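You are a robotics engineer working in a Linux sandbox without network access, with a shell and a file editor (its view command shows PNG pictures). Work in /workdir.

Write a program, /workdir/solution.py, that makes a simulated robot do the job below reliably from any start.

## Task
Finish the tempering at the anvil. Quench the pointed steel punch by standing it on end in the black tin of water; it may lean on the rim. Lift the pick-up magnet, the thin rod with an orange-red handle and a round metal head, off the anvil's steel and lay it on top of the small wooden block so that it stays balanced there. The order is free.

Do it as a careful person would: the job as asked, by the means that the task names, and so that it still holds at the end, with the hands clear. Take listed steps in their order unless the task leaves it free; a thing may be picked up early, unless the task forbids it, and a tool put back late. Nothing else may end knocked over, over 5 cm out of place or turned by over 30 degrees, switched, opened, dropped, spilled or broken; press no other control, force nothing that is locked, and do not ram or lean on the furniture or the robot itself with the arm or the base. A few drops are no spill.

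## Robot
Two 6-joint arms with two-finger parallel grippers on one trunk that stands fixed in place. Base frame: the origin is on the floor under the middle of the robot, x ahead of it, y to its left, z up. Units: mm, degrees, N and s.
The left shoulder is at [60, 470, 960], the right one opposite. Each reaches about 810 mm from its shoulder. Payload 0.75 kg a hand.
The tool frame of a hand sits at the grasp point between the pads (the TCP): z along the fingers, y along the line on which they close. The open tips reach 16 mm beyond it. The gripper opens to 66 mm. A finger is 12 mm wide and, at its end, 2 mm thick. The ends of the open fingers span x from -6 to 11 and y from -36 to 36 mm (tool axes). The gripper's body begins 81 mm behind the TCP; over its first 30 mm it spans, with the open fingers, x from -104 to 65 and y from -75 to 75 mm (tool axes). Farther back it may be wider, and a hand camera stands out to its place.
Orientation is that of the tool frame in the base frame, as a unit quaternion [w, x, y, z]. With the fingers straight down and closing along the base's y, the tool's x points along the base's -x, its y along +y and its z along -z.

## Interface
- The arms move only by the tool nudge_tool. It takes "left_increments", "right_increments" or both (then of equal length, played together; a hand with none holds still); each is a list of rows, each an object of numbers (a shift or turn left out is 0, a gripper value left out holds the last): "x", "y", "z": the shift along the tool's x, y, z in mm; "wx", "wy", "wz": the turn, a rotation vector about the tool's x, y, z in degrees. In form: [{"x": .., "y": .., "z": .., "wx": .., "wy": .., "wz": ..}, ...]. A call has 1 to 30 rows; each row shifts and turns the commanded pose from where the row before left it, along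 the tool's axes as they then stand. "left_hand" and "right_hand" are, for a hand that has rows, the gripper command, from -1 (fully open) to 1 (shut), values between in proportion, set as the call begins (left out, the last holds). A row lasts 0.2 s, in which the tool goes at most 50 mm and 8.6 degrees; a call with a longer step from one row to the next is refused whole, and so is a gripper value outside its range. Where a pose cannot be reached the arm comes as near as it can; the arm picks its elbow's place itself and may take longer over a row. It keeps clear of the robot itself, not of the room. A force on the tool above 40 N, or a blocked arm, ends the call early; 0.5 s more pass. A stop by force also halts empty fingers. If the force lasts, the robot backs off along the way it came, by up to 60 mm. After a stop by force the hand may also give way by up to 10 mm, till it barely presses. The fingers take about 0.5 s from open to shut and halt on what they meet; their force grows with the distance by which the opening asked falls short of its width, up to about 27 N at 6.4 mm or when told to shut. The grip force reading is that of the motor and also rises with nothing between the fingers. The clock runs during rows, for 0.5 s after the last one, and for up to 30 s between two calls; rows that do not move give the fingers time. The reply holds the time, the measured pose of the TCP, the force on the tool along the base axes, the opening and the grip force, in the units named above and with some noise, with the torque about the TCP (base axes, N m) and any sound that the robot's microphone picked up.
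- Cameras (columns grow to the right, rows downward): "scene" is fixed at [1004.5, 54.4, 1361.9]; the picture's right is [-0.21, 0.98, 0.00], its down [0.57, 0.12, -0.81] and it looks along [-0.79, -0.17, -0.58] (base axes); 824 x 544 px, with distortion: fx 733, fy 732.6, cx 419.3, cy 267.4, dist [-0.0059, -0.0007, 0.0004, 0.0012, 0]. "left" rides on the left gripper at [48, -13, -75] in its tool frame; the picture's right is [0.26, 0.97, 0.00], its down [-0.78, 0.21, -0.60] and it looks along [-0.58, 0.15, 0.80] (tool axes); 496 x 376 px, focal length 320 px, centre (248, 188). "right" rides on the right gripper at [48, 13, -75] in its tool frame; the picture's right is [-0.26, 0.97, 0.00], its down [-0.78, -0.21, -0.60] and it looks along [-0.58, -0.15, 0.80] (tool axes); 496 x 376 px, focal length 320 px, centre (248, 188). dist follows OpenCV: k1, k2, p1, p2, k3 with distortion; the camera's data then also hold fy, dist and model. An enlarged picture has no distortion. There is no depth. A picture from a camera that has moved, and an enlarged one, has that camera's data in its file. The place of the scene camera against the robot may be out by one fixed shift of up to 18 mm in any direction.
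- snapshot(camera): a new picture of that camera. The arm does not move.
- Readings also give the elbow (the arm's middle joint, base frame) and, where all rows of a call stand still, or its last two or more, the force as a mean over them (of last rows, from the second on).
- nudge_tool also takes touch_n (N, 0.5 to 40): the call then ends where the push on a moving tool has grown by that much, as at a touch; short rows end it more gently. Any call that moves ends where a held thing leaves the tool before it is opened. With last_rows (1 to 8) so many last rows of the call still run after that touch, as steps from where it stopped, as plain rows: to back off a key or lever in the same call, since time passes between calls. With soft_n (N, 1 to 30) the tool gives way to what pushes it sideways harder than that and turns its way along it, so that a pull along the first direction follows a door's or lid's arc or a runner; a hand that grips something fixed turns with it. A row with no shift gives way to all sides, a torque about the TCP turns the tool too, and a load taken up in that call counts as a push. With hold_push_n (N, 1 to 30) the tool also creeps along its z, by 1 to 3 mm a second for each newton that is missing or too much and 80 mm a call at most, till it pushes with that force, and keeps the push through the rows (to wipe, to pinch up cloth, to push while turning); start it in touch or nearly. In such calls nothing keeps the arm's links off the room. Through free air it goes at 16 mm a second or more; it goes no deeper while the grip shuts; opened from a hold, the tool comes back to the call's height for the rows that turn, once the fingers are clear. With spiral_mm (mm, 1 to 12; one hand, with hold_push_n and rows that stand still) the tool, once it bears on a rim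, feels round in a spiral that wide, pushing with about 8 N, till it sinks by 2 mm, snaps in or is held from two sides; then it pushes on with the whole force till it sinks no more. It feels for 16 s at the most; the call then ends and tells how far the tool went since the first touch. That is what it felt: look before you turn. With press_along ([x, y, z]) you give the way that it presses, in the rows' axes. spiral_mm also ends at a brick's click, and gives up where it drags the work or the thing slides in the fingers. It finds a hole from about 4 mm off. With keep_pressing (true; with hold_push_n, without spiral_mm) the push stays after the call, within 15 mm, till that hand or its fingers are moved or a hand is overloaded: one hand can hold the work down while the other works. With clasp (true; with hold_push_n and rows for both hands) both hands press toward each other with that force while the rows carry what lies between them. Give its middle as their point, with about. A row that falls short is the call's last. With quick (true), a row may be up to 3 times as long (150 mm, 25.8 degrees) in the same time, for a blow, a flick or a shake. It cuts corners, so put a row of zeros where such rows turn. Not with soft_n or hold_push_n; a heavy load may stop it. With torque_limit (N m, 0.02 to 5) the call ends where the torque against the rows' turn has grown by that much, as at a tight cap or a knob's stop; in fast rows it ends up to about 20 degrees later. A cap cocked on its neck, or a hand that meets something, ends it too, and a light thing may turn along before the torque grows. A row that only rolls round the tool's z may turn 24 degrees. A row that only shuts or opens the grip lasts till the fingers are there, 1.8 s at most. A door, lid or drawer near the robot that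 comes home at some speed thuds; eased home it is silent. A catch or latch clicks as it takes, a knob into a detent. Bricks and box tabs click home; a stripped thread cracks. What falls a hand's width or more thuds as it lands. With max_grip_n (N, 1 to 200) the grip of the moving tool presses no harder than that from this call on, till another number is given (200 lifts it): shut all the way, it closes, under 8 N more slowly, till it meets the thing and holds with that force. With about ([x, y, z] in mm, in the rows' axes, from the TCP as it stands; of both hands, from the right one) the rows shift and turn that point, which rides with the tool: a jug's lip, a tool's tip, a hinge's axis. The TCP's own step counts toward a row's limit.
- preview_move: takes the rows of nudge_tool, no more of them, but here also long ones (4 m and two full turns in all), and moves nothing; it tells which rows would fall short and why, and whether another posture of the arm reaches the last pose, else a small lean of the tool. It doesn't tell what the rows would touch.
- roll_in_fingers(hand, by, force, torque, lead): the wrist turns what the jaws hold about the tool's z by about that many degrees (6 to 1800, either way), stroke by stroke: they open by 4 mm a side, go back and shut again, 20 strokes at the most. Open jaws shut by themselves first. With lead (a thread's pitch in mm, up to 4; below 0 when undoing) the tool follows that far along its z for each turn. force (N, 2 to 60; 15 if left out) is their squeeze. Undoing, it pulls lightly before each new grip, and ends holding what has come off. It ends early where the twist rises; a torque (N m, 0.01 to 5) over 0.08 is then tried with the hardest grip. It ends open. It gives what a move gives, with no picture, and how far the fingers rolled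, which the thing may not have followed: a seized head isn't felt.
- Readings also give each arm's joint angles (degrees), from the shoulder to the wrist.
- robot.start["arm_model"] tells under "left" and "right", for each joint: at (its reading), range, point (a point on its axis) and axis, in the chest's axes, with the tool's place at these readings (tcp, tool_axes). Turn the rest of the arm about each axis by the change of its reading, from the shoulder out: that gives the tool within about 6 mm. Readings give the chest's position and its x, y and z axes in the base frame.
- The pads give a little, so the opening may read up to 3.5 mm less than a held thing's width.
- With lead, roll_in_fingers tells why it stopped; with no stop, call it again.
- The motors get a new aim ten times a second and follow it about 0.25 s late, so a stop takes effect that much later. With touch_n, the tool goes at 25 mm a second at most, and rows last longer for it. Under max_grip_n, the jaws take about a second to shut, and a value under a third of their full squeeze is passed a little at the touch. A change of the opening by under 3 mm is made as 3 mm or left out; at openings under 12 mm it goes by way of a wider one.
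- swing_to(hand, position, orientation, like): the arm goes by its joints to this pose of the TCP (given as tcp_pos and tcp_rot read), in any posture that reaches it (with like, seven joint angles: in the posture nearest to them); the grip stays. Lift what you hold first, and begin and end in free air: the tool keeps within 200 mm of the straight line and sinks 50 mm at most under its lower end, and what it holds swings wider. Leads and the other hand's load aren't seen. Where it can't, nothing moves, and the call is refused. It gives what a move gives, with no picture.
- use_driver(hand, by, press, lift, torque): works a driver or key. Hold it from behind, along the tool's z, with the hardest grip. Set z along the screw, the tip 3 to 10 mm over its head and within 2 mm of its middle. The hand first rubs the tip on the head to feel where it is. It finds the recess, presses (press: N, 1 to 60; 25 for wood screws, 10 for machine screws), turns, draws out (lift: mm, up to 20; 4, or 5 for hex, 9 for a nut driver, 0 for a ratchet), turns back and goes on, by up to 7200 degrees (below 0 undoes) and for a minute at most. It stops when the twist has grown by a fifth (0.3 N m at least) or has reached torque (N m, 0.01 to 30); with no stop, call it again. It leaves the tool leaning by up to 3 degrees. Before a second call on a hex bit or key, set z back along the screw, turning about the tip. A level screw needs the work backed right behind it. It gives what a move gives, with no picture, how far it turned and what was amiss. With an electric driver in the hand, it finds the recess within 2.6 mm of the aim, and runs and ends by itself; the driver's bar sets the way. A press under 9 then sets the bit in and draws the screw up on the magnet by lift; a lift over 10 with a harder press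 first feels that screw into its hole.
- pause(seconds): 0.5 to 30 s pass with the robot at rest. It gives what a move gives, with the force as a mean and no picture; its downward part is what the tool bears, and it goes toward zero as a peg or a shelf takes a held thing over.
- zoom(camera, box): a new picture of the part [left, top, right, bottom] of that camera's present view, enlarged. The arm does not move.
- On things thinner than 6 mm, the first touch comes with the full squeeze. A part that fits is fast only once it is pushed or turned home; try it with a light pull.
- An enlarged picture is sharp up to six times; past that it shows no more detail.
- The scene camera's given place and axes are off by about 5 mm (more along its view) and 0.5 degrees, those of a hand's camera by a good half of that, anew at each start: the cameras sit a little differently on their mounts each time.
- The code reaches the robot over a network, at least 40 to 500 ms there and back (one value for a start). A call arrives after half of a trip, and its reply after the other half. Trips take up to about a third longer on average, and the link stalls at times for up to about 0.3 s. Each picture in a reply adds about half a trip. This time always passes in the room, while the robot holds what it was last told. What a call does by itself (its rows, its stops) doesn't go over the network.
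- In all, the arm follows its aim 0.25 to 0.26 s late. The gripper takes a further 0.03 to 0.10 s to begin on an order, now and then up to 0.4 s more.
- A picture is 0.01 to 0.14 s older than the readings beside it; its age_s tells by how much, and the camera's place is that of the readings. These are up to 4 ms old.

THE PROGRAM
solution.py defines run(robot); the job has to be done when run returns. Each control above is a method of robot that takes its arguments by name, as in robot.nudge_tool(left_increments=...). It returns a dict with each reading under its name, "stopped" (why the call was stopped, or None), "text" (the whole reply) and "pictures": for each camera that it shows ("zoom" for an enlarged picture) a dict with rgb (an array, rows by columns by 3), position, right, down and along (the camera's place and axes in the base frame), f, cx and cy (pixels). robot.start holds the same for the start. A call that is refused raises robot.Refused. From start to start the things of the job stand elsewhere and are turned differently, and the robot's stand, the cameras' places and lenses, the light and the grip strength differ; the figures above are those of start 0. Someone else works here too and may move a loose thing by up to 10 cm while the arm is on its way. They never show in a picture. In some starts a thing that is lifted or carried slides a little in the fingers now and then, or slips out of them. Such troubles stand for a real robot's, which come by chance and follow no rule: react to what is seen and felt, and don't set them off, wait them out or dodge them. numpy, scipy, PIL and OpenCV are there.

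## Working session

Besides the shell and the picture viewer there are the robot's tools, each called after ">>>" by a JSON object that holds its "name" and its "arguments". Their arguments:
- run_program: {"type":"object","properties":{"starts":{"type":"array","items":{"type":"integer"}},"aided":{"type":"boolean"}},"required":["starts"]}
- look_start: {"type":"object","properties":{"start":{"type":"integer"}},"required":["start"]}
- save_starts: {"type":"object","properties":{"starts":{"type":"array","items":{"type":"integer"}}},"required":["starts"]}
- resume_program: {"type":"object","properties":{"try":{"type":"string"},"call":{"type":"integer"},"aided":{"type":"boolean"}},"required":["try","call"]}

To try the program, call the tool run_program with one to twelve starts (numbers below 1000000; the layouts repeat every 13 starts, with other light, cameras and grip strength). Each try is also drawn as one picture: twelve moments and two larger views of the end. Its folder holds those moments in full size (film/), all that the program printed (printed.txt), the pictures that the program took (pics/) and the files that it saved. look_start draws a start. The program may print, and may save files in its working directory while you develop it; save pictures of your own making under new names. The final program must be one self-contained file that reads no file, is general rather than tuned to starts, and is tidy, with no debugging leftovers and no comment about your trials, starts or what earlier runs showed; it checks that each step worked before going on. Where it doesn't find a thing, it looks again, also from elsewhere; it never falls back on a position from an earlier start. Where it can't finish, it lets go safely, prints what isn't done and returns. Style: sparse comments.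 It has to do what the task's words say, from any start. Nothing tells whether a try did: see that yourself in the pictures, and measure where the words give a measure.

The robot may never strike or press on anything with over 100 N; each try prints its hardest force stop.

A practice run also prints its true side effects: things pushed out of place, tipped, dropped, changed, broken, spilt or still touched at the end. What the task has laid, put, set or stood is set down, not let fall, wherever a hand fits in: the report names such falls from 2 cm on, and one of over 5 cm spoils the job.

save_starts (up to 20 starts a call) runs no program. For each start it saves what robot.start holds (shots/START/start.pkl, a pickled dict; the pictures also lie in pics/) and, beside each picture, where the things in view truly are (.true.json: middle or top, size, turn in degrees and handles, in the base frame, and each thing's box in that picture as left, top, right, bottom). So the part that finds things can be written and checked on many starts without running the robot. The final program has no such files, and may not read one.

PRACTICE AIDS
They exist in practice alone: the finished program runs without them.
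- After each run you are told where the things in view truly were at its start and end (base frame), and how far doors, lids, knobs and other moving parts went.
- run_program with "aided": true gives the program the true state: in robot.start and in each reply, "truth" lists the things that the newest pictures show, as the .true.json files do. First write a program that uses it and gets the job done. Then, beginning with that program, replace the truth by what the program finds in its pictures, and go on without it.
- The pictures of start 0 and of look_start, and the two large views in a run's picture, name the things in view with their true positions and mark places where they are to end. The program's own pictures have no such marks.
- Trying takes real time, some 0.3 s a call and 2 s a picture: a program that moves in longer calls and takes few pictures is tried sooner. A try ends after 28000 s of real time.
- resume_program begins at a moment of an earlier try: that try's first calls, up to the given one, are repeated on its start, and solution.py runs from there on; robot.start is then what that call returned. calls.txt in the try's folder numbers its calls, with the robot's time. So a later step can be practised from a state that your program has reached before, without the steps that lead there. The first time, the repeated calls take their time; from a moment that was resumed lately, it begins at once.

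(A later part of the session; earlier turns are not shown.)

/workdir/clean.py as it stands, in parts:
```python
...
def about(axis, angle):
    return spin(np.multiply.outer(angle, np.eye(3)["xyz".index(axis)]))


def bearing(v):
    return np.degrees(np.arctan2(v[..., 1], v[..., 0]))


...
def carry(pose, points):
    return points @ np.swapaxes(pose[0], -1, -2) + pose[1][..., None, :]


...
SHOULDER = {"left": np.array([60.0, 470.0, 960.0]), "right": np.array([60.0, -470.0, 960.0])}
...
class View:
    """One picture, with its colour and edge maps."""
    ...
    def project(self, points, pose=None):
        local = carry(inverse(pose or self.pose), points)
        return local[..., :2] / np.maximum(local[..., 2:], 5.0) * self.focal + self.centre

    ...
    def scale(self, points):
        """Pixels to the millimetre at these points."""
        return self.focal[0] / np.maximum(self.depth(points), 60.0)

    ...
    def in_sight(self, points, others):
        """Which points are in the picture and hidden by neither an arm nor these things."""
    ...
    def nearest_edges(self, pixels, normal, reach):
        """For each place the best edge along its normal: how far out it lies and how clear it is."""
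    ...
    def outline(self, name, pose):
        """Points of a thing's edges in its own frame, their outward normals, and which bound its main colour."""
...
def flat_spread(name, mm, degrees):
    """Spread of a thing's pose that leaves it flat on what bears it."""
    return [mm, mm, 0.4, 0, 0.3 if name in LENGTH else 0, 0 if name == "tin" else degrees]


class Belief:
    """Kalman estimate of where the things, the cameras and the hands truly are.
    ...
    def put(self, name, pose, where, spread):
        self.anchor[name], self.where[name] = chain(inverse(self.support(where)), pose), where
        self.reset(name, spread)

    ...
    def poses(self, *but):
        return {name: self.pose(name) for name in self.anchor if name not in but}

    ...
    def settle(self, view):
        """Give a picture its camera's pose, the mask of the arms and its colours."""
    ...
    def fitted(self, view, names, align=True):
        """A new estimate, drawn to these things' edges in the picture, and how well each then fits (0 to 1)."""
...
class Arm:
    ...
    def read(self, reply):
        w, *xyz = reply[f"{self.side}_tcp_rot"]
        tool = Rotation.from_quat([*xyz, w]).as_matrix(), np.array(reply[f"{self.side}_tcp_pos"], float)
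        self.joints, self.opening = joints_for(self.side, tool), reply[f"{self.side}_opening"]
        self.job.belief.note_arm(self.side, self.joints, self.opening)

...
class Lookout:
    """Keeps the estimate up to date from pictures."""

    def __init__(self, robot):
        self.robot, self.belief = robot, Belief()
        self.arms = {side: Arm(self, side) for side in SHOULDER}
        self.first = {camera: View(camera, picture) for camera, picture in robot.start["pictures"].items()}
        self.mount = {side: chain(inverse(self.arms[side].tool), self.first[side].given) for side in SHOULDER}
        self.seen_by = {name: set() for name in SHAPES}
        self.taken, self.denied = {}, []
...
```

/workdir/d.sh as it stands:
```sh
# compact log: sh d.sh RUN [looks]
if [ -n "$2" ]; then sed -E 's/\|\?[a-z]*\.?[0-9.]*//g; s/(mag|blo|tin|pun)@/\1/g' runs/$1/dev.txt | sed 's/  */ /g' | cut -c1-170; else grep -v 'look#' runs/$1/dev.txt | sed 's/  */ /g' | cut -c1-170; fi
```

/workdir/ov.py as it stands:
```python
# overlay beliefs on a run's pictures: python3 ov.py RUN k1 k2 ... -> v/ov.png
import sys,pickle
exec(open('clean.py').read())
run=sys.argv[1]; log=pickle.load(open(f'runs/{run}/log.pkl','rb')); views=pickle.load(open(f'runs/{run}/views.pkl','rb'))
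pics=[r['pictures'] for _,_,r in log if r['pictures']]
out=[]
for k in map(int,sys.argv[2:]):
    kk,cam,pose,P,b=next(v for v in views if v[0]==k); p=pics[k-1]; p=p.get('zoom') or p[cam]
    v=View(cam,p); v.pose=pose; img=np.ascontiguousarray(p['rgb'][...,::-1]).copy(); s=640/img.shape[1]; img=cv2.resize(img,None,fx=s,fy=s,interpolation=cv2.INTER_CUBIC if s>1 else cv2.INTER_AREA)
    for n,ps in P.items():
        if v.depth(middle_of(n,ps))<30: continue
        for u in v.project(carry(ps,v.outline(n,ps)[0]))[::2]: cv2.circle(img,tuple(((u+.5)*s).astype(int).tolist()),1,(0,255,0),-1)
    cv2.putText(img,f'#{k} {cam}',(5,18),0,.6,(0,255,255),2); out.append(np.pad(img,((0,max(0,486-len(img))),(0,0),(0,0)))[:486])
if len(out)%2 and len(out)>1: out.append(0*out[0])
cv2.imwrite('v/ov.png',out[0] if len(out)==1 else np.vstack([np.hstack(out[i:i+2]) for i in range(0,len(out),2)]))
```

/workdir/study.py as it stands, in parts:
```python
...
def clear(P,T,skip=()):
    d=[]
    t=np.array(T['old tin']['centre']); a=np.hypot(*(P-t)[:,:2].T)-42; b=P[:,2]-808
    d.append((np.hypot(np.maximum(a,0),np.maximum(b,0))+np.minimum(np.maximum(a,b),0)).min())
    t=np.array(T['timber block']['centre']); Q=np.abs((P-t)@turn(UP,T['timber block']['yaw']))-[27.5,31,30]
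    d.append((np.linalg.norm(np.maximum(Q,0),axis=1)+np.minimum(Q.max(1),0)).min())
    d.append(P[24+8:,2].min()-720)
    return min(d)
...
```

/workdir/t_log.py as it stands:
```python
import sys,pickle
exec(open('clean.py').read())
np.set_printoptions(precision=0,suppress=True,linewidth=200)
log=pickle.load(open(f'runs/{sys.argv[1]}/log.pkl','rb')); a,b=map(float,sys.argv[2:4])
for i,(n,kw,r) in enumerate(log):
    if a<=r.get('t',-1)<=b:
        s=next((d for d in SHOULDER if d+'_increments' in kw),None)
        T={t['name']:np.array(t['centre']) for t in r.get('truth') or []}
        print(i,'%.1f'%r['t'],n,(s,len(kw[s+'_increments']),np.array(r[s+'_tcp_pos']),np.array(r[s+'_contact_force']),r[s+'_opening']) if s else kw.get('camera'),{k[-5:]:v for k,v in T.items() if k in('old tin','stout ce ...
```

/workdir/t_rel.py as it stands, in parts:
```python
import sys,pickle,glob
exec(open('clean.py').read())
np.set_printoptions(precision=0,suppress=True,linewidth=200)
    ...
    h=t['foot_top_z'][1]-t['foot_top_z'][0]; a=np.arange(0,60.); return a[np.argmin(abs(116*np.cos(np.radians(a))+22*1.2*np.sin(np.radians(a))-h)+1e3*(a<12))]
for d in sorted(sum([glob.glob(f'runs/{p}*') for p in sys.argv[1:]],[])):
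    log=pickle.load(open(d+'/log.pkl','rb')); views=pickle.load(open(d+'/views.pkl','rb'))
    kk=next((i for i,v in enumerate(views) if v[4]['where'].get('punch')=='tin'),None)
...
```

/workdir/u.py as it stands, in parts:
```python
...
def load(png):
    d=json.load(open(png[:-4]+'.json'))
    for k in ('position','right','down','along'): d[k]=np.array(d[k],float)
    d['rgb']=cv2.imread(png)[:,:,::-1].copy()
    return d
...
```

>>> {"name": "run_program", "arguments": {"starts": [105,108,109,110,111,112,113,114,115,116,117,119], "aided": true}}

```text
start 105: the program ran to its end; ended at 206 s after 113 calls; force stops 0; side effects: none; picture: runs/015_start105/film.png
truly, at the start (base frame, mm): stout centre punch middle [445.0, -20.0, 731.0], turned 90.0 degrees; old tin middle [441.0, 118.0, 764.0], turned -84.0 degrees; pick-up magnet middle [498.0, -11.0, 728.0], turned 6.0 degrees; timber block middle [505.0, -264.0, 750.0], turned 171.0 degrees; magnet handle middle [505.0, -67.0, 728.0], slid to 85.0 (shut 0.0, open 85.0)
truly, at the end (base frame, mm): stout centre punch middle [426.0, 101.0, 780.0], turned 43.0 degrees; old tin middle [440.0, 116.0, 764.0], turned -84.0 degrees; pick-up magnet middle [503.0, -241.0, 788.0], turned 9.0 degrees; timber block middle [505.0, -264.0, 750.0], turned 171.0 degrees; magnet handle middle [512.0, -297.0, 788.0], slid to 85.0 (shut 0.0, open 85.0)
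truly, parts that move: magnet handle slides from 0 (shut) to 85 (open) mm: 85 at the start, 85 to 85 on the way, 85 at the end; magnet inner tube slides from 0 (shut) to 74 (open) mm: 74 at the start, 74 to 74 on the way, 74 at the end
The magnet is in its place.
The punch is in its place.

start 108: the program ran to its end; ended at 245 s after 127 calls; force stops 0; side effects: none; picture: runs/015_start108/film.png
truly, at the start (base frame, mm): stout centre punch middle [492.0, -43.0, 731.0], turned 106.0 degrees; old tin middle [507.0, 152.0, 764.0], turned -170.0 degrees; pick-up magnet middle [548.0, -11.0, 728.0], turned 6.0 degrees; timber block middle [532.0, -168.0, 750.0], turned 110.0 degrees; magnet handle middle [555.0, -67.0, 728.0], slid to 85.0 (shut 0.0, open 85.0)
truly, at the end (base frame, mm): stout centre punch middle [492.0, 135.0, 781.0], turned 40.0 degrees; old tin middle [507.0, 152.0, 764.0], turned -170.0 degrees; pick-up magnet middle [549.0, -148.0, 788.0], turned -40.0 degrees; timber block middle [532.0, -168.0, 750.0], turned 110.0 degrees; magnet handle middle [512.0, -192.0, 788.0], slid to 85.0 (shut 0.0, open 85.0); gas forge cord middle [665.0, -531.0, 820.0]
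truly, parts that move: magnet handle slides from 0 (shut) to 85 (open) mm: 85 at the start, 85 to 85 on the way, 85 at the end; magnet inner tube slides from 0 (shut) to 74 (open) mm: 74 at the start, 74 to 74 on the way, 74 at the end
the magnet has moved
The magnet is in its place.
The punch is in its place.

start 109: the program ran to its end; ended at 236 s after 122 calls; force stops 1, the hardest at 40 N; side effects: none; picture: runs/015_start109/film.png
truly, at the start (base frame, mm): stout centre punch middle [445.0, 30.0, 731.0], turned 90.0 degrees; old tin middle [478.0, 177.0, 764.0], turned -66.0 degrees; pick-up magnet middle [498.0, 39.0, 728.0], turned 6.0 degrees; timber block middle [482.0, -110.0, 750.0], turned -131.0 degrees; magnet handle middle [505.0, -17.0, 728.0], slid to 85.0 (shut 0.0, open 85.0); magnet inner tube middle [502.0, 11.0, 728.0], slid to 74.0 (shut 0.0, open 74.0)
truly, at the end (base frame, mm): stout centre punch middle [480.0, 175.0, 769.0], turned 34.0 degrees; old tin middle [478.0, 176.0, 764.0], turned -66.0 degrees; pick-up magnet middle [495.0, -88.0, 788.0], turned -30.0 degrees; timber block middle [482.0, -110.0, 750.0], turned -131.0 degrees; gas forge cord middle [615.0, -481.0, 820.0]; magnet handle middle [466.0, -138.0, 788.0], slid to 85.0 (shut 0.0, open 85.0)
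truly, parts that move: magnet handle slides from 0 (shut) to 85 (open) mm: 85 at the start, 85 to 85 on the way, 85 at the end; magnet inner tube slides from 0 (shut) to 74 (open) mm: 74 at the start, 74 to 74 on the way, 74 at the end
The magnet is in its place.
The punch is in its place.

start 110: the program ran to its end; ended at 271 s after 119 calls; force stops 0; side effects: none; picture: runs/015_start110/film.png
truly, at the start (base frame, mm): stout centre punch middle [445.0, 30.0, 731.0], turned 90.0 degrees; old tin middle [475.0, 160.0, 764.0], turned -69.0 degrees; pick-up magnet middle [498.0, 39.0, 728.0], turned 6.0 degrees; timber block middle [485.0, -120.0, 750.0], turned 90.0 degrees; magnet handle middle [505.0, -17.0, 728.0], slid to 85.0 (shut 0.0, open 85.0)
truly, at the end (base frame, mm): stout centre punch middle [475.0, 158.0, 769.0], turned 31.0 degrees; old tin middle [474.0, 158.0, 764.0], turned -68.0 degrees; pick-up magnet middle [500.0, -100.0, 788.0], turned -40.0 degrees; timber block middle [485.0, -120.0, 750.0], turned 90.0 degrees; gas forge cord middle [615.0, -481.0, 820.0]; magnet handle middle [464.0, -144.0, 788.0], slid to 85.0 (shut 0.0, open 85.0)
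truly, parts that move: magnet handle slides from 0 (shut) to 85 (open) mm: 85 at the start, 85 to 85 on the way, 85 at the end; magnet inner tube slides from 0 (shut) to 74 (open) mm: 74 at the start, 74 to 74 on the way, 74 at the end
The magnet is in its place.
The punch is in its place.

start 111: the program ran to its end; ended at 211 s after 126 calls; force stops 0; side effects: none; picture: runs/015_start111/film.png
truly, at the start (base frame, mm): stout centre punch middle [495.0, 69.0, 731.0], turned 101.0 degrees; old tin middle [500.0, 205.0, 764.0], turned 169.0 degrees; pick-up magnet middle [548.0, 39.0, 728.0], turned 6.0 degrees; timber block middle [513.0, -110.0, 750.0], turned 146.0 degrees; magnet handle middle [555.0, -17.0, 728.0], slid to 85.0 (shut 0.0, open 85.0)
truly, at the end (base frame, mm): stout centre punch middle [487.0, 187.0, 781.0], turned 53.0 degrees; old tin middle [500.0, 205.0, 764.0], turned 169.0 degrees; pick-up magnet middle [494.0, -99.0, 788.0], turned 50.0 degrees; timber block middle [514.0, -109.0, 750.0], turned 145.0 degrees
truly, parts that move: magnet handle slides from 0 (shut) to 85 (open) mm: 85 at the start, 85 to 85 on the way, 85 at the end; magnet inner tube slides from 0 (shut) to 74 (open) mm: 74 at the start, 74 to 74 on the way, 74 at the end
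the punch has moved
The magnet is in its place.
The punch is in its place.

start 112: the program ran to its end; ended at 309 s after 175 calls; force stops 0; side effects: none; picture: runs/015_start112/film.png
truly, at the start (base frame, mm): stout centre punch middle [445.0, 30.0, 731.0], turned 90.0 degrees; old tin middle [452.0, 165.0, 764.0], turned 67.0 degrees; pick-up magnet middle [498.0, 39.0, 728.0], turned 6.0 degrees; timber block middle [462.0, -82.0, 750.0], turned -73.0 degrees; magnet handle middle [505.0, -17.0, 728.0], slid to 85.0 (shut 0.0, open 85.0)
truly, at the end (base frame, mm): stout centre punch middle [442.0, 138.0, 779.0], turned 34.0 degrees; old tin middle [455.0, 150.0, 764.0], turned 73.0 degrees; pick-up magnet middle [449.0, -68.0, 788.0], turned 51.0 degrees; timber block middle [465.0, -79.0, 750.0], turned -72.0 degrees; gas forge cord middle [615.0, -481.0, 820.0]
truly, parts that move: magnet handle slides from 0 (shut) to 85 (open) mm: 85 at the start, 85 to 85 on the way, 85 at the end; magnet inner tube slides from 0 (shut) to 74 (open) mm: 74 at the start, 74 to 74 on the way, 74 at the end
the punch didn't come to rest on the anvil
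the punch didn't come to rest on the anvil
the punch didn't come to rest on the anvil
the punch didn't come to rest on the anvil
the punch didn't come to rest on the anvil
the punch didn't come to rest on the anvil
The magnet is in its place.
The punch is in its place.

start 113: the program ran to its end; ended at 121 s after 58 calls; force stops 0; side effects: none; picture: runs/015_start113/film.png
truly, at the start (base frame, mm): stout centre punch middle [499.0, -49.0, 731.0], turned -94.0 degrees; old tin middle [534.0, 133.0, 764.0], turned -129.0 degrees; pick-up magnet middle [548.0, -11.0, 728.0], turned 6.0 degrees; timber block middle [528.0, -246.0, 750.0], turned 173.0 degrees; magnet handle middle [555.0, -67.0, 728.0], slid to 85.0 (shut 0.0, open 85.0); gas forge plug middle [562.0, -505.0, 930.0], turned 90.0 degrees
truly, at the end (base frame, mm): stout centre punch middle [507.0, -59.0, 731.0], turned -101.0 degrees; old tin middle [534.0, 133.0, 764.0], turned -129.0 degrees; pick-up magnet middle [549.0, -229.0, 788.0], turned -50.0 degrees; timber block middle [528.0, -246.0, 750.0], turned 173.0 degrees; magnet handle middle [506.0, -266.0, 788.0], slid to 85.0 (shut 0.0, open 85.0); magnet inner tube middle [527.0, -247.0, 788.0], slid to 74.0 (shut 0.0, open 74.0); gas forge cord middle [665.0, -531.0, 820.0]
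truly, parts that move: magnet handle slides from 0 (shut) to 85 (open) mm: 85 at the start, 85 to 85 on the way, 85 at the end; magnet inner tube slides from 0 (shut) to 74 (open) mm: 74 at the start, 74 to 74 on the way, 74 at the end
the left arm was stopped
no hand can take the punch where it lies
no hand can take the punch where it lies
no hand can take the punch where it lies
no hand can take the punch where it lies
no hand can take the punch where it lies
no hand can take the punch where it lies
no hand can take the punch where it lies
no hand can take the punch where it lies
no hand can take the punch where it lies
no hand can take the punch where it lies
no hand can take the punch where it lies
no hand can take the punch where it lies
no hand can take the punch where it lies
The magnet is in its place.
The punch is NOT in its place.

start 114: the program ran to its end; ended at 264 s after 115 calls; force stops 0; side effects: none; picture: runs/015_start114/film.png
truly, at the start (base frame, mm): stout centre punch middle [445.0, 30.0, 731.0], turned 90.0 degrees; old tin middle [482.0, 184.0, 764.0], turned 134.0 degrees; pick-up magnet middle [498.0, 39.0, 728.0], turned 6.0 degrees; timber block middle [534.0, -172.0, 750.0], turned -13.0 degrees; gas forge plug middle [512.0, -455.0, 930.0], turned 90.0 degrees; magnet handle middle [505.0, -17.0, 728.0], slid to 85.0 (shut 0.0, open 85.0); magnet inner tube middle [502.0, 11.0, 728.0], slid to 74.0 (shut 0.0, open 74.0)
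truly, at the end (base frame, mm): stout centre punch middle [462.0, 170.0, 780.0], turned 18.0 degrees; old tin middle [480.0, 182.0, 764.0], turned 135.0 degrees; pick-up magnet middle [539.0, -150.0, 788.0], turned -11.0 degrees; timber block middle [534.0, -172.0, 750.0], turned -13.0 degrees; gas forge plug middle [512.0, -455.0, 930.0], turned 90.0 degrees; gas forge cord middle [615.0, -481.0, 820.0]; magnet handle middle [529.0, -206.0, 788.0], slid to 85.0 (shut 0.0, open 85.0)
truly, parts that move: magnet handle slides from 0 (shut) to 85 (open) mm: 85 at the start, 85 to 85 on the way, 85 at the end; magnet inner tube slides from 0 (shut) to 74 (open) mm: 74 at the start, 74 to 74 on the way, 74 at the end
The magnet is in its place.
The punch is in its place.

start 115: the program ran to its end; ended at 232 s after 124 calls; force stops 0; side effects: none; picture: runs/015_start115/film.png
truly, at the start (base frame, mm): stout centre punch middle [445.0, -70.0, 731.0], turned 90.0 degrees; old tin middle [495.0, 59.0, 764.0], turned -98.0 degrees; pick-up magnet middle [498.0, -61.0, 728.0], turned 6.0 degrees; timber block middle [492.0, -300.0, 750.0], turned 50.0 degrees; magnet inner tube middle [502.0, -89.0, 728.0], slid to 74.0 (shut 0.0, open 74.0); magnet handle middle [505.0, -117.0, 728.0], slid to 85.0 (shut 0.0, open 85.0)
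truly, at the end (base frame, mm): stout centre punch middle [510.0, 44.0, 779.0], turned 126.0 degrees; old tin middle [498.0, 57.0, 764.0], turned -98.0 degrees; pick-up magnet middle [503.0, -276.0, 788.0], turned -20.0 degrees; timber block middle [492.0, -300.0, 750.0], turned 50.0 degrees; gas forge plug middle [512.0, -555.0, 930.0], turned 90.0 degrees; magnet handle middle [484.0, -330.0, 788.0], slid to 85.0 (shut 0.0, open 85.0); magnet inner tube middle [493.0, -303.0, 788.0], slid to 74.0 (shut 0.0, open 74.0); gas forge cord middle [615.0, -581.0, 820.0]
truly, parts that move: magnet inner tube slides from 0 (shut) to 74 (open) mm: 74 at the start, 74 to 74 on the way, 74 at the end; magnet handle slides from 0 (shut) to 85 (open) mm: 85 at the start, 85 to 85 on the way, 85 at the end
the magnet has moved
The magnet is in its place.
The punch is in its place.

start 116: the program ran to its end; ended at 1266 s after 447 calls; force stops 0; side effects: pickup magnet on the floor; pickup magnet was dropped, not set down; picture: runs/015_start116/film.png
truly, at the start (base frame, mm): stout centre punch middle [445.0, 30.0, 731.0], turned 90.0 degrees; old tin middle [450.0, 176.0, 764.0], turned 35.0 degrees; pick-up magnet middle [498.0, 40.0, 728.0], turned 6.0 degrees; timber block middle [533.0, -125.0, 750.0], turned 164.0 degrees; magnet handle middle [505.0, -17.0, 728.0], slid to 85.0 (shut 0.0, open 85.0)
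truly, at the end (base frame, mm): stout centre punch middle [445.0, 30.0, 731.0], turned 90.0 degrees; old tin middle [450.0, 176.0, 764.0], turned 35.0 degrees; timber block middle [533.0, -125.0, 750.0], turned 164.0 degrees; gas forge plug middle [512.0, -455.0, 930.0], turned 90.0 degrees; gas forge cord middle [615.0, -480.0, 820.0]
truly, parts that move: magnet handle slides from 0 (shut) to 85 (open) mm: 85 at the start, 85 to 85 on the way, 85 at the end; magnet inner tube slides from 0 (shut) to 74 (open) mm: 74 at the start, 74 to 74 on the way, 74 at the end
the magnet can't be made out
the magnet can't be made out
the magnet can't be made out
the magnet can't be made out
the magnet can't be made out
the magnet can't be made out
the magnet can't be made out
the magnet can't be made out
the magnet can't be made out
the magnet can't be made out
the magnet can't be made out
the magnet can't be made out
the magnet can't be made out
the magnet can't be made out
the magnet can't be made out
the magnet can't be made out
the magnet can't be made out
the magnet can't be made out
the magnet can't be made out
the magnet can't be made out
the magnet can't be made out
the magnet can't be made out
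the magnet can't be made out
the magnet can't be made out
the magnet can't be made out
the magnet can't be made out
the magnet can't be made out
The magnet is NOT in its place.
The punch is NOT in its place.

start 117: the program ran to its end; ended at 235 s after 122 calls; force stops 0; side effects: none; picture: runs/015_start117/film.png
truly, at the start (base frame, mm): stout centre punch middle [445.0, -20.0, 731.0], turned 90.0 degrees; old tin middle [478.0, 128.0, 764.0], turned -156.0 degrees; pick-up magnet middle [498.0, -11.0, 728.0], turned 6.0 degrees; timber block middle [514.0, -268.0, 750.0], turned 133.0 degrees; gas forge plug middle [512.0, -505.0, 930.0], turned 90.0 degrees; magnet handle middle [505.0, -67.0, 728.0], slid to 85.0 (shut 0.0, open 85.0); magnet inner tube middle [502.0, -39.0, 728.0], slid to 74.0 (shut 0.0, open 74.0)
truly, at the end (base frame, mm): stout centre punch middle [461.0, 116.0, 780.0], turned 32.0 degrees; old tin middle [477.0, 127.0, 764.0], turned -156.0 degrees; pick-up magnet middle [511.0, -244.0, 788.0], turned 10.0 degrees; timber block middle [514.0, -268.0, 750.0], turned 133.0 degrees; gas forge plug middle [512.0, -505.0, 930.0], turned 90.0 degrees; magnet handle middle [521.0, -300.0, 788.0], slid to 85.0 (shut 0.0, open 85.0); gas forge cord middle [615.0, -531.0, 820.0]
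truly, parts that move: magnet handle slides from 0 (shut) to 85 (open) mm: 85 at the start, 85 to 85 on the way, 85 at the end; magnet inner tube slides from 0 (shut) to 74 (open) mm: 74 at the start, 74 to 74 on the way, 74 at the end
The magnet is in its place.
The punch is in its place.

start 119: the program ran to its end; ended at 184 s after 95 calls; force stops 0; side effects: none; picture: runs/015_start119/film.png
truly, at the start (base frame, mm): stout centre punch middle [432.0, -26.0, 731.0], turned -81.0 degrees; old tin middle [461.0, 133.0, 764.0], turned -47.0 degrees; pick-up magnet middle [498.0, -11.0, 728.0], turned 6.0 degrees; timber block middle [494.0, -261.0, 750.0], turned -31.0 degrees; magnet handle middle [505.0, -67.0, 728.0], slid to 85.0 (shut 0.0, open 85.0)
truly, at the end (base frame, mm): stout centre punch middle [475.0, 147.0, 780.0], turned -139.0 degrees; old tin middle [462.0, 133.0, 764.0], turned -47.0 degrees; pick-up magnet middle [497.0, -236.0, 788.0], turned 0.0 degrees; timber block middle [494.0, -261.0, 750.0], turned -31.0 degrees; gas forge plug middle [512.0, -505.0, 930.0], turned 90.0 degrees; magnet handle middle [497.0, -293.0, 788.0], slid to 85.0 (shut 0.0, open 85.0); gas forge cord middle [615.0, -531.0, 820.0]
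truly, parts that move: magnet handle slides from 0 (shut) to 85 (open) mm: 85 at the start, 85 to 85 on the way, 85 at the end; magnet inner tube slides from 0 (shut) to 74 (open) mm: 74 at the start, 74 to 74 on the way, 74 at the end
the magnet has moved
The magnet is in its place.
The punch is in its place.
```

```bash
cd /workdir && sh d.sh 015_start116 looks | head -22; python3 t_log.py 015_start116 30 62 | sed 's/array//g' | cut -c1-220 | grep -v -E 'snapshot|zoom'; echo; sh d.sh 015_start113 looks | sed -n '22,42p'
```

```text
 0 look#1 scene => bloa[-2,3,0] maga[9,-70,0] tina[0,6,0] puna[-1,6,0] lead 0.03
 9 look#2 scene blo.79 mag.85 tin.63 pun.65 => bloa[1,0,0] maga[11,-74,0] tina[3,1,0] puna[2,1,0] lead 0.06
 9 look#3 scene blo.80 mag.79 pun.65 => bloa[2,-1,0] maga[12,-75,0] tina[4,1,0] puna[3,1,0] lead 0.09
 9 look#4 scene blo.92 mag.80 tin.58 pun.66 => bloa[3,-1,0] maga[13,-76,0] tina[5,-1,0] puna[3,0,0] lead 0.14
 9 grip magnet right s=85 a=-12 r=10 flip=True lee 7
 21 look#5 right mag.84 tin.68 pun.73 => bloa[-1,-2,0] maga[10,-76,0] tina[2,-1,0] puna[0,-1,0] lead 0.14
 21 look#6 scene blo.80 mag.80 => bloa[-1,-2,0] maga[10,-76,0] tina[2,-2,0] puna[0,-1,0] lead 0.14
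 29 sink 32 False at [-0.4 3.1 33.2] rot 0.3 Fmax 17
 29 look#7 right mag.82 => bloa[-1,-2,0] maga[10,-76,0] tina[2,-2,0] puna[0,-1,0] lead 0.14
 29 look#8 scene blo.80 => bloa[-1,-2,0] maga[10,-76,0] tina[2,-2,0] puna[0,-1,0] lead 0.14
 34 sink 20 False at [-0.5 0.5 19.2] rot 0.2 Fmax 18
 38 sink -1.0 False at [ 0.4 1.7 -1.7] rot 0.3 Fmax 24
 41 shut 14.3
 45 look#9 right => bloa[-1,-2,0] magr[11,-77,1] tina[2,-2,0] puna[0,-1,0] lead 0.14
 45 place magnet block [ 532. -127. 788.] h=-120 lean 90
 50 look#10 right blo.89 => bloa[0,-3,0] magr[-36,-69,1] tina[2,-2,0] puna[1,-2,0] lead 0.14
 50 look#11 scene blo.58 mag.37|blo.58 => bloa[0,-3,0] magr[-36,-69,1] tina[2,-3,0] puna[1,-2,0] lead 0.14
 55 sink 18 False at [ 0.9 0.4 20.8] rot 0.4 Fmax 23
 63 sink -8 True at [ 3.4 1.8 -0.3] rot 1.0 Fmax 12
 65 look#12 right blo.87 => bloa[1,-4,0] magr[-37,-69,0] tina[3,-3,0] puna[1,-3,0] lead 0.14
 65 look#13 scene mag.40| => bloa[1,-4,0] magr[-37,-69,0] tina[3,-3,0] puna[1,-3,0] lead 0.14
 69 TEXT ['heard: thud, thud, thud']
15 32.5 nudge_tool ('right', 2, ([504., -36., 772.]), ([6., 4., 3.]), 32.1) {'punch': ([445.,  30., 731.]), 'd tin': ([450., 176., 764.]), 'andle': ([505., -17., 728.])} 
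16 34.2 nudge_tool ('right', 4, ([505., -38., 764.]), ([-13., -11.,   5.]), 32.1) {'punch': ([445.,  30., 731.]), 'd tin': ([450., 176., 764.]), 'andle': ([505., -17., 728.])} 
17 35.8 nudge_tool ('right', 4, ([505., -38., 748.]), ([-16., -16.,   6.]), 32.1) {'punch': ([445.,  30., 731.]), 'd tin': ([450., 176., 764.]), 'andle': ([505., -17., 728.])} 
18 37.1 nudge_tool ('right', 2, ([505., -37., 745.]), ([-17., -16.,   6.]), 32.1) {'punch': ([445.,  30., 731.]), 'd tin': ([450., 176., 764.]), 'andle': ([505., -17., 728.])} 
19 38.4 nudge_tool ('right', 2, ([506., -36., 743.]), ([-14., -13.,   7.]), 32.1) {'punch': ([445.,  30., 731.]), 'd tin': ([450., 176., 764.]), 'andle': ([505., -17., 728.])} 
20 39.9 nudge_tool ('right', 3, ([507., -36., 743.]), ([-1.,  0., -4.]), 32.1) {'punch': ([445.,  30., 731.]), 'd tin': ([450., 176., 764.]), 'andle': ([505., -17., 728.])} 
21 41.4 nudge_tool ('right', 2, ([507., -37., 743.]), ([ 6.,  6., -0.]), 14.3) {'punch': ([445.,  30., 731.]), 'd tin': ([450., 176., 764.]), 'andle': ([507., -17., 728.])} 
22 45.1 nudge_tool ('right', 14, ([506., -39., 769.]), ([11., 10., -2.]), 14.3) {'punch': ([445.,  30., 731.]), 'd tin': ([450., 176., 764.]), 'andle': ([506., -19., 753.])} 
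24 50.2 nudge_tool ('right', 18, ([ 536., -110.,  825.]), ([19., 13., -2.]), 14.0) {'punch': ([445.,  30., 731.]), 'd tin': ([450., 176., 764.]), 'andle': ([547., -93., 810.])} 
27 55.3 nudge_tool ('right', 8, ([ 540., -109.,  823.]), ([2., 2., 4.]), 14.0) {'punch': ([445.,  30., 731.]), 'd tin': ([450., 176., 764.]), 'andle': ([552., -92., 808.])} 
28 57.1 nudge_tool ('right', 4, ([ 541., -109.,  808.]), ([-1., -1.,  4.]), 14.0) {'punch': ([445.,  30., 731.]), 'd tin': ([450., 176., 764.]), 'andle': ([553., -91., 793.])} 
29 58.7 nudge_tool ('right', 3, ([ 541., -108.,  804.]), ([3., 1., 4.]), 14.0) {'punch': ([445.,  30., 731.]), 'd tin': ([450., 176., 764.]), 'andle': ([553., -91., 789.])} 
30 60.2 nudge_tool ('right', 3, ([ 542., -108.,  802.]), ([6., 3., 8.]), 14.3) {'punch': ([445.,  30., 731.]), 'd tin': ([450., 176., 764.]), 'andle': ([553., -91., 787.])} 
31 61.6 nudge_tool ('right', 2, ([ 542., -108.,  802.]), ([4., 2., 9.]), 14.3) {'punch': ([445.,  30., 731.]), 'd tin': ([450., 176., 764.]), 'andle': ([554., -91., 787.])} 

 73 look#14 right blo.90 mag.59 pun.56 => bloa[1,-4,-1] magb[-1,-6,0] tina[3,-4,0] puna[1,-4,0] lead 0.19
 73 look#15 scene blo.87 mag.95 => bloa[1,-4,-1] magb[-1,-6,0] tina[3,-4,0] puna[1,-4,0] lead 0.19
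 73 grip punch left s=24 a=30 r=15 flip=False lee 7
 90 look#16 left blo.74 mag.73 pun.55 => bloa[1,-3,-1] magb[-2,-5,0] tina[2,-3,0] puna[1,-2,0] lead 0.23
 90 look#17 scene blo.92 mag.63 => bloa[1,-3,0] magb[-1,-5,0] tina[2,-3,0] puna[1,-2,0] lead 0.23
 97 sink 32 False at [-0.2 1.4 30.1] rot 0.3 Fmax 25
 97 look#18 left blo.82 mag.79 pun.77 => bloa[1,-4,0] magb[-1,-5,0] tina[2,-4,0] puna[1,-2,0] lead 0.33
 97 look#19 scene blo.93 mag.62 => bloa[1,-3,0] magb[-1,-5,0] tina[2,-4,0] puna[1,-2,0] lead 0.33
 102 sink 20 False at [ 0.2 -1. 20.6] rot 0.3 Fmax 23
 106 sink 2.5 False at [-0.4 -0.3 1.3] rot 0.1 Fmax 22
 108 shut 21.4
 111 STOPPED stopped in row 7 (left hand): the held thing left the tool; the commanded pose is now the measured one [array([59., 56.])]
 111 TROUBLE the left arm was stopped
 120 look#20 scene blo.84 mag.79 => bloa[1,-4,0] magb[-1,-5,0] tina[2,-4,0] puna[101,5,0] lead 0.01
 120 TROUBLE no hand can take the punch where it lies
 120 TROUBLE no hand can take the punch where it lies
 120 TROUBLE no hand can take the punch where it lies
 120 TROUBLE no hand can take the punch where it lies
 120 TROUBLE no hand can take the punch where it lies
 120 TROUBLE no hand can take the punch where it lies
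 120 TROUBLE no hand can take the punch where it lies
```

```bash
cd /workdir && sh d.sh 015_start112 | sed -n '8,50p';  sh d.sh 015_start109 | grep -B3 -A3 STOP; python3 t_rel.py 015
```

```text
 56 sink -8 True at [ 1.5 -2.2 2.5] rot 0.9 Fmax 24
 65 grip punch left s=56 a=0 r=-10 flip=False lee 7
 84 sink 32 False at [ 1.1 -0.1 34. ] rot 0.4 Fmax 15
 89 sink 20 False at [-0.7 1.3 20.3] rot 0.4 Fmax 15
 92 sink 2.5 False at [ 2.2 -3. 2.2] rot 0.9 Fmax 25
 95 shut 22.3
 99 place punch anvil [470. 26. 731.] h=15 lean 90
 111 sink 18 False at [-2. 2.8 15.9] rot 1.0 Fmax 30
 114 sink -8 True at [ 5.7 -4.5 12.9] rot 1.5 Fmax 22
 115 TROUBLE the punch didn't come to rest on the anvil
 120 place punch anvil [470. 26. 731.] h=15 lean 90
 126 sink 18 False at [-0.5 1. 15.8] rot 0.4 Fmax 17
 129 sink -8 True at [ 2.4 -4.4 12.1] rot 1.1 Fmax 25
 131 TROUBLE the punch didn't come to rest on the anvil
 135 place punch anvil [470. 26. 731.] h=15 lean 90
 142 sink 18 False at [-1. 0. 19.6] rot 0.4 Fmax 14
 144 sink -8 True at [ 3.2 -4.4 10.8] rot 1.0 Fmax 25
 146 TROUBLE the punch didn't come to rest on the anvil
 150 place punch anvil [470. 26. 731.] h=15 lean 90
 157 sink 18 False at [-0.2 1.7 15.6] rot 0.4 Fmax 18
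 160 sink -8 True at [ 2.4 -4.9 12.5] rot 1.1 Fmax 23
 162 TROUBLE the punch didn't come to rest on the anvil
 166 place punch anvil [470. 26. 731.] h=15 lean 90
 173 sink 18 False at [ 0.9 1.6 16.6] rot 0.5 Fmax 15
 176 sink -8 True at [ 2.6 -4.1 12.5] rot 0.9 Fmax 27
 177 TROUBLE the punch didn't come to rest on the anvil
 181 place punch anvil [470. 26. 731.] h=15 lean 90
 188 sink 18 False at [-1.7 1.8 18.9] rot 0.8 Fmax 20
 191 sink -8 True at [ 2.5 -1.8 11.6] rot 1.0 Fmax 22
 193 TROUBLE the punch didn't come to rest on the anvil
 197 place punch anvil [470. 26. 731.] h=0 lean 90
 206 sink 18 False at [-0.5 -0.8 16.6] rot 0.2 Fmax 28
 212 sink -8 True at [ 2.4 -1.8 0.1] rot 0.8 Fmax 28
 221 grip punch left s=25 a=42 r=-0 flip=True lee 12
 248 sink 32 False at [ 1.7 -3.4 35. ] rot 0.9 Fmax 23
 254 sink 20 False at [-0.1 -1.7 21.2] rot 0.2 Fmax 12
 257 sink 2.5 False at [-0.7 -0.8 -0.6] rot 0.2 Fmax 19
 260 shut 21.6
 262 place punch tin [449. 137. 784.] h=30 lean 12
 281 sink 18 False at [-0.1 0.4 18.4] rot 0.2 Fmax 22
 287 sink -8 True at [-0.2 -2.1 -0.5] rot 0.8 Fmax 13
 304 calls 176 cpu 81
 9 grip magnet right s=65 a=12 r=-10 flip=True lee 5
 27 sink 32 False at [ 1.2 2.5 35. ] rot 0.7 Fmax 31
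 31 sink 20 False at [-0.8 -1.3 19.1] rot 0.3 Fmax 30
 37 STOPPED stopped in row 2 (right hand): the force on the tool passed its limit at 40 N [array([66., 44.])]
 37 sink -1.0 True at [ 2.1 1.4 -0.7] rot 0.3 Fmax 36
 39 shut 14.1
 42 place magnet block [ 481. -116. 788.] h=60 lean 90
015_start105  lean 11 tip along -8 side -2 z 4 | (-18,-0,781) (-18,-0,781) (-20,-2,781) (-19,-2,781) (-18,-2,781) (-20,-1,780)o (-20,-1,780)
015_start108  lean 5 tip along -16 side -1 z 4 | (-16,0,783) (-18,0,782) (-18,0,782) (-18,-0,782) (-19,-1,782) (-23,0,781)o (-23,0,781)
015_start109  lean 11 tip along 2 side -5 z 4 | (-7,-5,783) (-7,-5,781) (-8,-5,781) (-8,-5,781) (-8,-5,781) (1,-2,769)o (1,-2,769)
015_start110  lean 12 tip along -0 side -5 z 3 | (-10,-6,782) (-10,-4,781) (-11,-5,781) (-11,-5,781) (-12,-6,781) (1,-1,769)o (1,-1,769)
015_start111  lean 4 tip along -13 side -1 z 3 | (-16,-1,782) (-17,-1,782) (-17,-1,782) (-17,-2,782) (-17,-2,782) (-22,-3,781)o (-22,-3,781)
015_start112  lean 11 tip along -1 side -3 z 3 | (-11,-2,781) (-11,-2,781) (-11,-2,781) (-12,-3,780) (-12,-3,781) (-17,-3,779)o (-17,-3,779)
015_start114  lean 11 tip along -7 side -6 z 4 | (-18,-3,781) (-18,-3,781) (-18,-3,781) (-18,-4,781) (-17,-6,781) (-21,-2,780)o (-21,-2,780)
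015_start115  lean 12 tip along -1 side -2 z 5 | (-11,-1,783) (-11,-1,781) (-13,-1,781) (-13,-2,781) (-13,-2,781) (-18,-1,779)o (-18,-1,779)
015_start117  lean 4 tip along -12 side -1 z 7 | (-10,1,782) (-9,2,782) (-9,2,782) (-9,2,782)o (-9,2,782) (-9,2,782) (-18,6,780)o (-18,6,780)
015_start119  lean 14 tip along -4 side -1 z 3 | (-17,-2,782) (-18,-3,781) (-18,-2,781) (-18,-1,780) (-18,-2,781) (-19,-0,780)o (-19,-0,780)
```

```bash
cd /workdir && cat > t_head.py <<'E'
import sys,pickle,glob
exec(open('clean.py').read())
def head(b,v,pose):
    t=copy.deepcopy(b); t.put('magnet',pose,'anvil',flat_spread('magnet',3,2)); t,fit=t.fitted(v,['magnet'],align=False)
    if not fit: return None
    pose=t.pose('magnet'); pts,nor,main=v.outline('magnet',pose)
    keep=~main&(np.abs(pts[:,1:]).max(1)>2.5)&(pts[:,0]>126); P=carry(pose,pts[keep]); seen=v.in_sight(P,t.poses('magnet'))
    sc=v.scale(P); off,clear=v.nearest_edges(v.project(P),nor[keep],1.8*(0.6+0.35*sc)*1.3)
    return fit['magnet'],seen.mean(),(clear[seen].mean() if seen.any() else 0)
for d in sorted(sum([glob.glob(f'runs/{p}*') for p in sys.argv[1:]],[])):
    log=pickle.load(open(d+'/log.pkl','rb')); views=pickle.load(open(d+'/views.pkl','rb')); pics=[r['pictures'] for _,_,r in log if r['pictures']]; out=d[5:]
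    for k,cam,pose,P,st in views[:7]:
        b=Belief(); b.__dict__.update(st)
        if b.where.get('magnet')!='anvil': continue
        p=pics[k-1]; v=View(cam,p.get('zoom') or p[cam]); b.settle(v); T=b.pose('magnet'); F=T[0]@about('z',180),T[1]+121*T[0][:,0]
        if '116' in d: T,F=F,T
        a,c=head(b,v,T),head(b,v,F)
        if a and c: out+=' '+cam[0]+':'+'/'.join(('%.2f'%x[2])[1:]+('' if x[1]>.8 else '(%d)'%(10*x[1])) if x[1]>.05 else '-' for x in (a,c))
    print(out,flush=True)
E
(python3 t_head.py 015 > v/a.txt 2>&1 & python3 t_head.py 014 > v/b.txt 2>&1; wait; cat v/a.txt v/b.txt)
```

```text
015_start105 s:.35/.03 s:.46/.03 s:.54/.03 s:.55/.03 r:.43/.02(7) s:.53/.03 r:.53(4)/.01(2)
015_start108 s:.34/- r:-/.08(7) s:.34(2)/.01(0) r:-/.06(7)
015_start109 s:.59/.11(7) s:.56/.11(7) s:.58/.07(7) s:.60/.08(7) r:-/.04(3) s:.63/.04(5) r:-/.07(3)
015_start110 s:.47/.12(6) s:.49/.09(6) s:.52/.08(5) s:.50/.13(3) r:-/.01(4) s:.51/.08(5) r:-/.01(5)
015_start111 s:.25/.02 s:.39/.01 s:.49/.01 s:.44/- s:.51/.02 l:.95(0)/.01
015_start112 s:.29/.01 s:.32/.02 s:.37/.02 s:.35/- s:.32/.02
015_start113 s:.40/.01 s:.01(4)/.03 s:.02(4)/.03 s:.01(4)/.02 s:.44(2)/.02
015_start114 s:.71/.03 s:.70/.05 s:.75/.05 s:.74/.04 s:.76/.07
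015_start115 s:.62/.02 s:.64/.02 s:.70/.01 s:.69/.01 r:.45(1)/.02 s:.62/.01 r:.64(1)/.02
015_start116 s:.34/- s:.42/- s:.44/- s:.42/- r:.45/- s:.54(2)/- r:.57/-
015_start117 s:.66/.02 s:.66/.04 s:.72/.05 s:.74/.04 r:.45(3)/.02 s:.72/.04 r:.45(3)/.02(3)
015_start119 s:.32/.01 s:.41/.01 s:.26/.01 s:.34/.01(5) r:.42(7)/.02 s:.19(4)/.01 r:.58(3)/.01(4)
014_start100 s:.64/.03 s:.66/.02 s:.65/.03 s:.67/.03 s:.69/.03
014_start101 s:.75/.07 s:.71/.03 s:.74/.01 s:.72/.01 s:.70/.00(4)
014_start102 s:.39/.01(7) s:.48/.01(7) s:.63/.03(7) s:.64/.02(6) r:.70(3)/.03 s:.63/.03(6) r:.85(2)/.02(7)
014_start103 s:-/.52 s:-/.33 s:-/.30 s:-/.37 r:-/.47 s:-/.30 r:.49/-
014_start104 s:.34/.01 s:.32/.02 s:.41/.01 s:.40/.02(3) r:.48(5)/.02 s:.51(1)/.01 r:.58(3)/.01(5)
014_start105 s:.35/.03 s:.46/.02 s:.54/.03 s:.56/.03 r:.44/.03(7) s:.53/.03 r:.54(4)/.01(2)
014_start106 s:.43/.03 s:.38/.01 s:.36/.02 s:.40/.02(7) r:.46(6)/.04 s:.37/.02 r:.60(3)/.04(4)
014_start107 s:.55/.02 s:.53/.01 s:.41/.02 s:.40/.02 r:.66(3)/.01 s:.44/.03 r:.66(3)/.01
014_start20 s:.77/.07 r:.59(4)/.02
014_start8 s:.46/.03 s:.34/.04 s:.46/.03 s:.45/.03(4) s:.40(5)/.03 l:-/.11
```

```bash
cd /workdir && cat > t_point.py <<'E'
import sys,pickle,glob
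exec(open('clean.py').read())
def head(b,v,pose):
    t=copy.deepcopy(b); t.put('punch',pose,'anvil',flat_spread('punch',5,3)); t,fit=t.fitted(v,['punch'],align=False)
    if not fit: return None
    pose=t.pose('punch'); pts,nor,main=v.outline('punch',pose)
    keep=np.abs(pts[:,0]-58)>40; P=carry(pose,pts[keep]); seen=v.in_sight(P,t.poses('punch'))
    sc=v.scale(P); noise=0.6+0.35*sc; off,clear=v.nearest_edges(v.project(P),nor[keep],2.3*noise)
    return fit['punch'],seen.mean(),((clear*np.exp(-.5*(off/noise)**2)-.25)*seen).mean()
for d in sorted(sum([glob.glob(f'runs/{p}*') for p in sys.argv[1:]],[])):
    log=pickle.load(open(d+'/log.pkl','rb')); views=pickle.load(open(d+'/views.pkl','rb')); pics=[r['pictures'] for _,_,r in log if r['pictures']]; out=d[5:]; n=0; S=np.zeros(2)
    yaw=next(t['yaw'] for _,_,r in log for t in r.get('truth') or [] if t['name']=='stout centre punch')
    for k,cam,pose,P,st in views:
        b=Belief(); b.__dict__.update(st)
        if b.where.get('punch') in SHOULDER: break
        if b.where.get('punch')!='anvil' or (cam=='scene' and k not in(2,4)): continue
        p=pics[k-1]; v=View(cam,p.get('zoom') or p[cam]); b.settle(v); T=b.pose('punch'); F=T[0]@about('z',180),T[1]+116*T[0][:,0]
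        if np.cos(np.radians(bearing(T[0][:,0])-yaw))<0: T,F=F,T
        a,c=head(b,v,T),head(b,v,F)
        if a and c: out+=' %s:%.0f/%.0f'%(cam[0],100*(a[0]-c[0]),100*(a[2]-c[2]))
    print(out,flush=True)
E
(python3 t_point.py 015 > v/a.txt 2>&1 & python3 t_point.py 014 > v/b.txt 2>&1; wait; cat v/a.txt v/b.txt)
```

```text
015_start105 s:2/9 s:2/20 r:1/5 r:-0/-13 r:1/-14 r:1/6 r:2/4
015_start108 r:3/-1 r:2/1 r:-1/0 r:-1/0 r:12/18 r:2/4 r:1/2
015_start109 s:2/20 s:7/32 r:2/13 r:-5/9 r:-2/10 r:3/-0 r:1/-2
015_start110 s:5/36 s:5/35 r:-1/12 r:-1/8 r:-4/10 r:4/2 r:3/0
015_start111 s:1/15 s:4/25 l:3/15 l:3/11
015_start112 s:3/25 s:3/30 l:1/5 l:1/8
015_start113 r:1/6 r:1/-7 r:-0/-4 r:0/-3 r:7/11 l:4/1 l:10/41
015_start114 s:1/5 s:4/14 r:1/-3 r:-1/0 r:-1/4 r:0/16 r:-1/26 r:2/2 r:1/-1
015_start115 s:3/32 s:4/30 r:0/8 r:1/0 r:-1/-4 r:2/0 r:1/-4 r:2/6 r:1/4
015_start116 s:2/22 s:5/32 r:-4/0 r:7/32 r:6/24 r:4/31 l:6/31 r:5/30 l:2/15 r:4/43 l:4/29 r:5/34 l:3/15 r:5/31 l:4/26 r:7/28 l:3/17 r:4/29 l:5/29 r:5/29 l:4/17 r:4/29 l:4/29 r:6/30 l:4/16 r:5/34 l:5/28 r:3/29 l:3/14 r:4/30 l:5/26 r:6/33 l:3/16 r:4/29 l:3/23 r:5/29 l:3/17 r:5/30 l:4/28 r:6/32 l:4/16 r:4/26 l:4/23 r:6/30 l:3/14 r:5/29 l:4/27 r:6/28 l:2/16 r:5/28 l:4/27 r:5/29 l:3/15 r:4/33 l:4/31 r:7/31 l:4/17 r:5/33 l:3/29 r:5/27 l:2/16 r:5/37 l:4/31 r:6/27 l:2/15 r:3/27 l:4/26 r:6/30 l:3/17 r:5/29 l:4/29 r:5/37 l:2/16 r:5/32 l:2/24 r:5/35 l:3/17 r:5/37 l:4/23 r:6/32 l:2/14 r:5/35 l:4/29 r:5/28 l:4/17 r:6/34 l:4/30 r:7/35 l:4/16 r:6/37 l:4/29 r:5/32 l:4/16 r:3/29 l:5/28 r:5/36 l:3/17 r:4/29 l:4/28 r:5/29 l:4/16 r:6/38 l:4/30 r:5/31 l:2/14 r:4/32 l:4/25 r:6/33 l:4/17
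015_start117 s:4/28 s:4/29 r:1/-10 r:1/-13 r:1/-11 r:2/5 r:2/5
015_start119 s:4/17 s:5/15 r:7/31 r:0/5 r:1/5 l:-0/2 l:2/0 l:0/2 l:3/12
014_start100 s:8/34 s:17/46 r:-1/-5 r:5/19 r:2/13 r:3/12
014_start101 s:3/5 s:4/14 r:1/0 r:-0/5 r:-0/10 r:-1/16 r:0/0 r:-2/21 r:6/28 r:-1/3 l:3/14 r:1/2 r:0/-0
014_start102 s:1/16 s:2/17 r:0/1 r:1/-3 r:3/0 r:3/15 r:1/12
014_start103 s:3/23 s:4/28 r:15/34 r:1/9 r:6/10 r:-0/13 r:8/25 r:3/5 r:0/-2
014_start104 s:4/28 s:4/31 r:-1/-9 r:1/-15 r:1/-12 r:3/7 r:2/11
014_start105 s:2/10 s:4/20 r:2/4 r:0/-11 r:1/-16 r:4/35 r:3/24
014_start106 s:5/10 s:5/14 r:4/26 r:1/5 r:0/4 r:4/19 r:2/14
014_start107 s:4/27 s:3/26 r:-0/-1 r:1/-11 r:2/2 r:1/-11 r:1/-12 r:4/23 r:5/25 r:3/20 r:0/2 r:0/12
014_start20 r:7/26 r:6/14 l:2/15 l:3/12
014_start8 s:-0/8 s:0/12 r:-1/16 l:5/13 l:1/10
```

```bash
cd /workdir && grep 'look#20' runs/015_start113/dev.txt | cut -c1-200; sh d.sh 015_start112 looks | sed -n '36,44p' | cut -c1-120; python3 ov.py 015_start113 20; cp v/ov.png v/a.png; python3 ov.py 015_start112 26; ls runs/015_start112/film; python3 -c "
import cv2,numpy as np,glob
f=sorted(glob.glob('runs/015_start112/film/*'))
g=[cv2.resize(cv2.imread(x),(640,486)) for x in (f[4],f[6])]
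cv2.imwrite('v/ov.png',np.vstack([np.hstack([cv2.imread('v/a.png'),cv2.imread('v/ov.png')]),np.hstack(g)]))"
```

```text
  120 look#20 scene blo.84 mag.79|?apun.51|?apun.49|?apun.47|?apun.44|?apun.50|?apun.49 => blo@a[1,-4,0] mag@b[-1,-5,0] tin@a[2,-4,0] pun@a[101,5,0] lead 0.01
 108 look#22 scene blo.83 mag.71 pun.64 => bloa[-1,-9,-1] magb[1,-11,0] tina[2,-9,0] punl[0,-9,0] lead 0.49
 111 sink 18 False at [-2. 2.8 15.9] rot 1.0 Fmax 30
 114 sink -8 True at [ 5.7 -4.5 12.9] rot 1.5 Fmax 22
 115 look#23 left pun.86 => bloa[-1,-9,-1] magb[1,-10,0] tina[1,-5,0] punl[0,-9,-1] lead 0.49
 115 look#24 scene blo.83 mag.73 pun.68 => bloa[-1,-9,-1] magb[1,-10,0] tina[1,-5,0] punl[-1,-9,-2] lead 0.49
 115 TROUBLE the punch didn't come to rest on the anvil
 120 place punch anvil [470. 26. 731.] h=15 lean 90
 123 look#25 left pun.83 => bloa[-1,-9,-1] magb[1,-10,0] tina[1,-5,0] punl[1,-9,-1] lead 0.49
 123 look#26 scene blo.83 mag.72 pun.66 => bloa[-1,-9,-1] magb[1,-10,-1] tina[1,-5,0] punl[0,-9,0] lead 0.49
00_0s.png
01_24s.png
02_41s.png
03_58s.png
04_82s.png
05_99s.png
06_131s.png
07_154s.png
08_185s.png
09_221s.png
10_272s.png
11_309s.png
```

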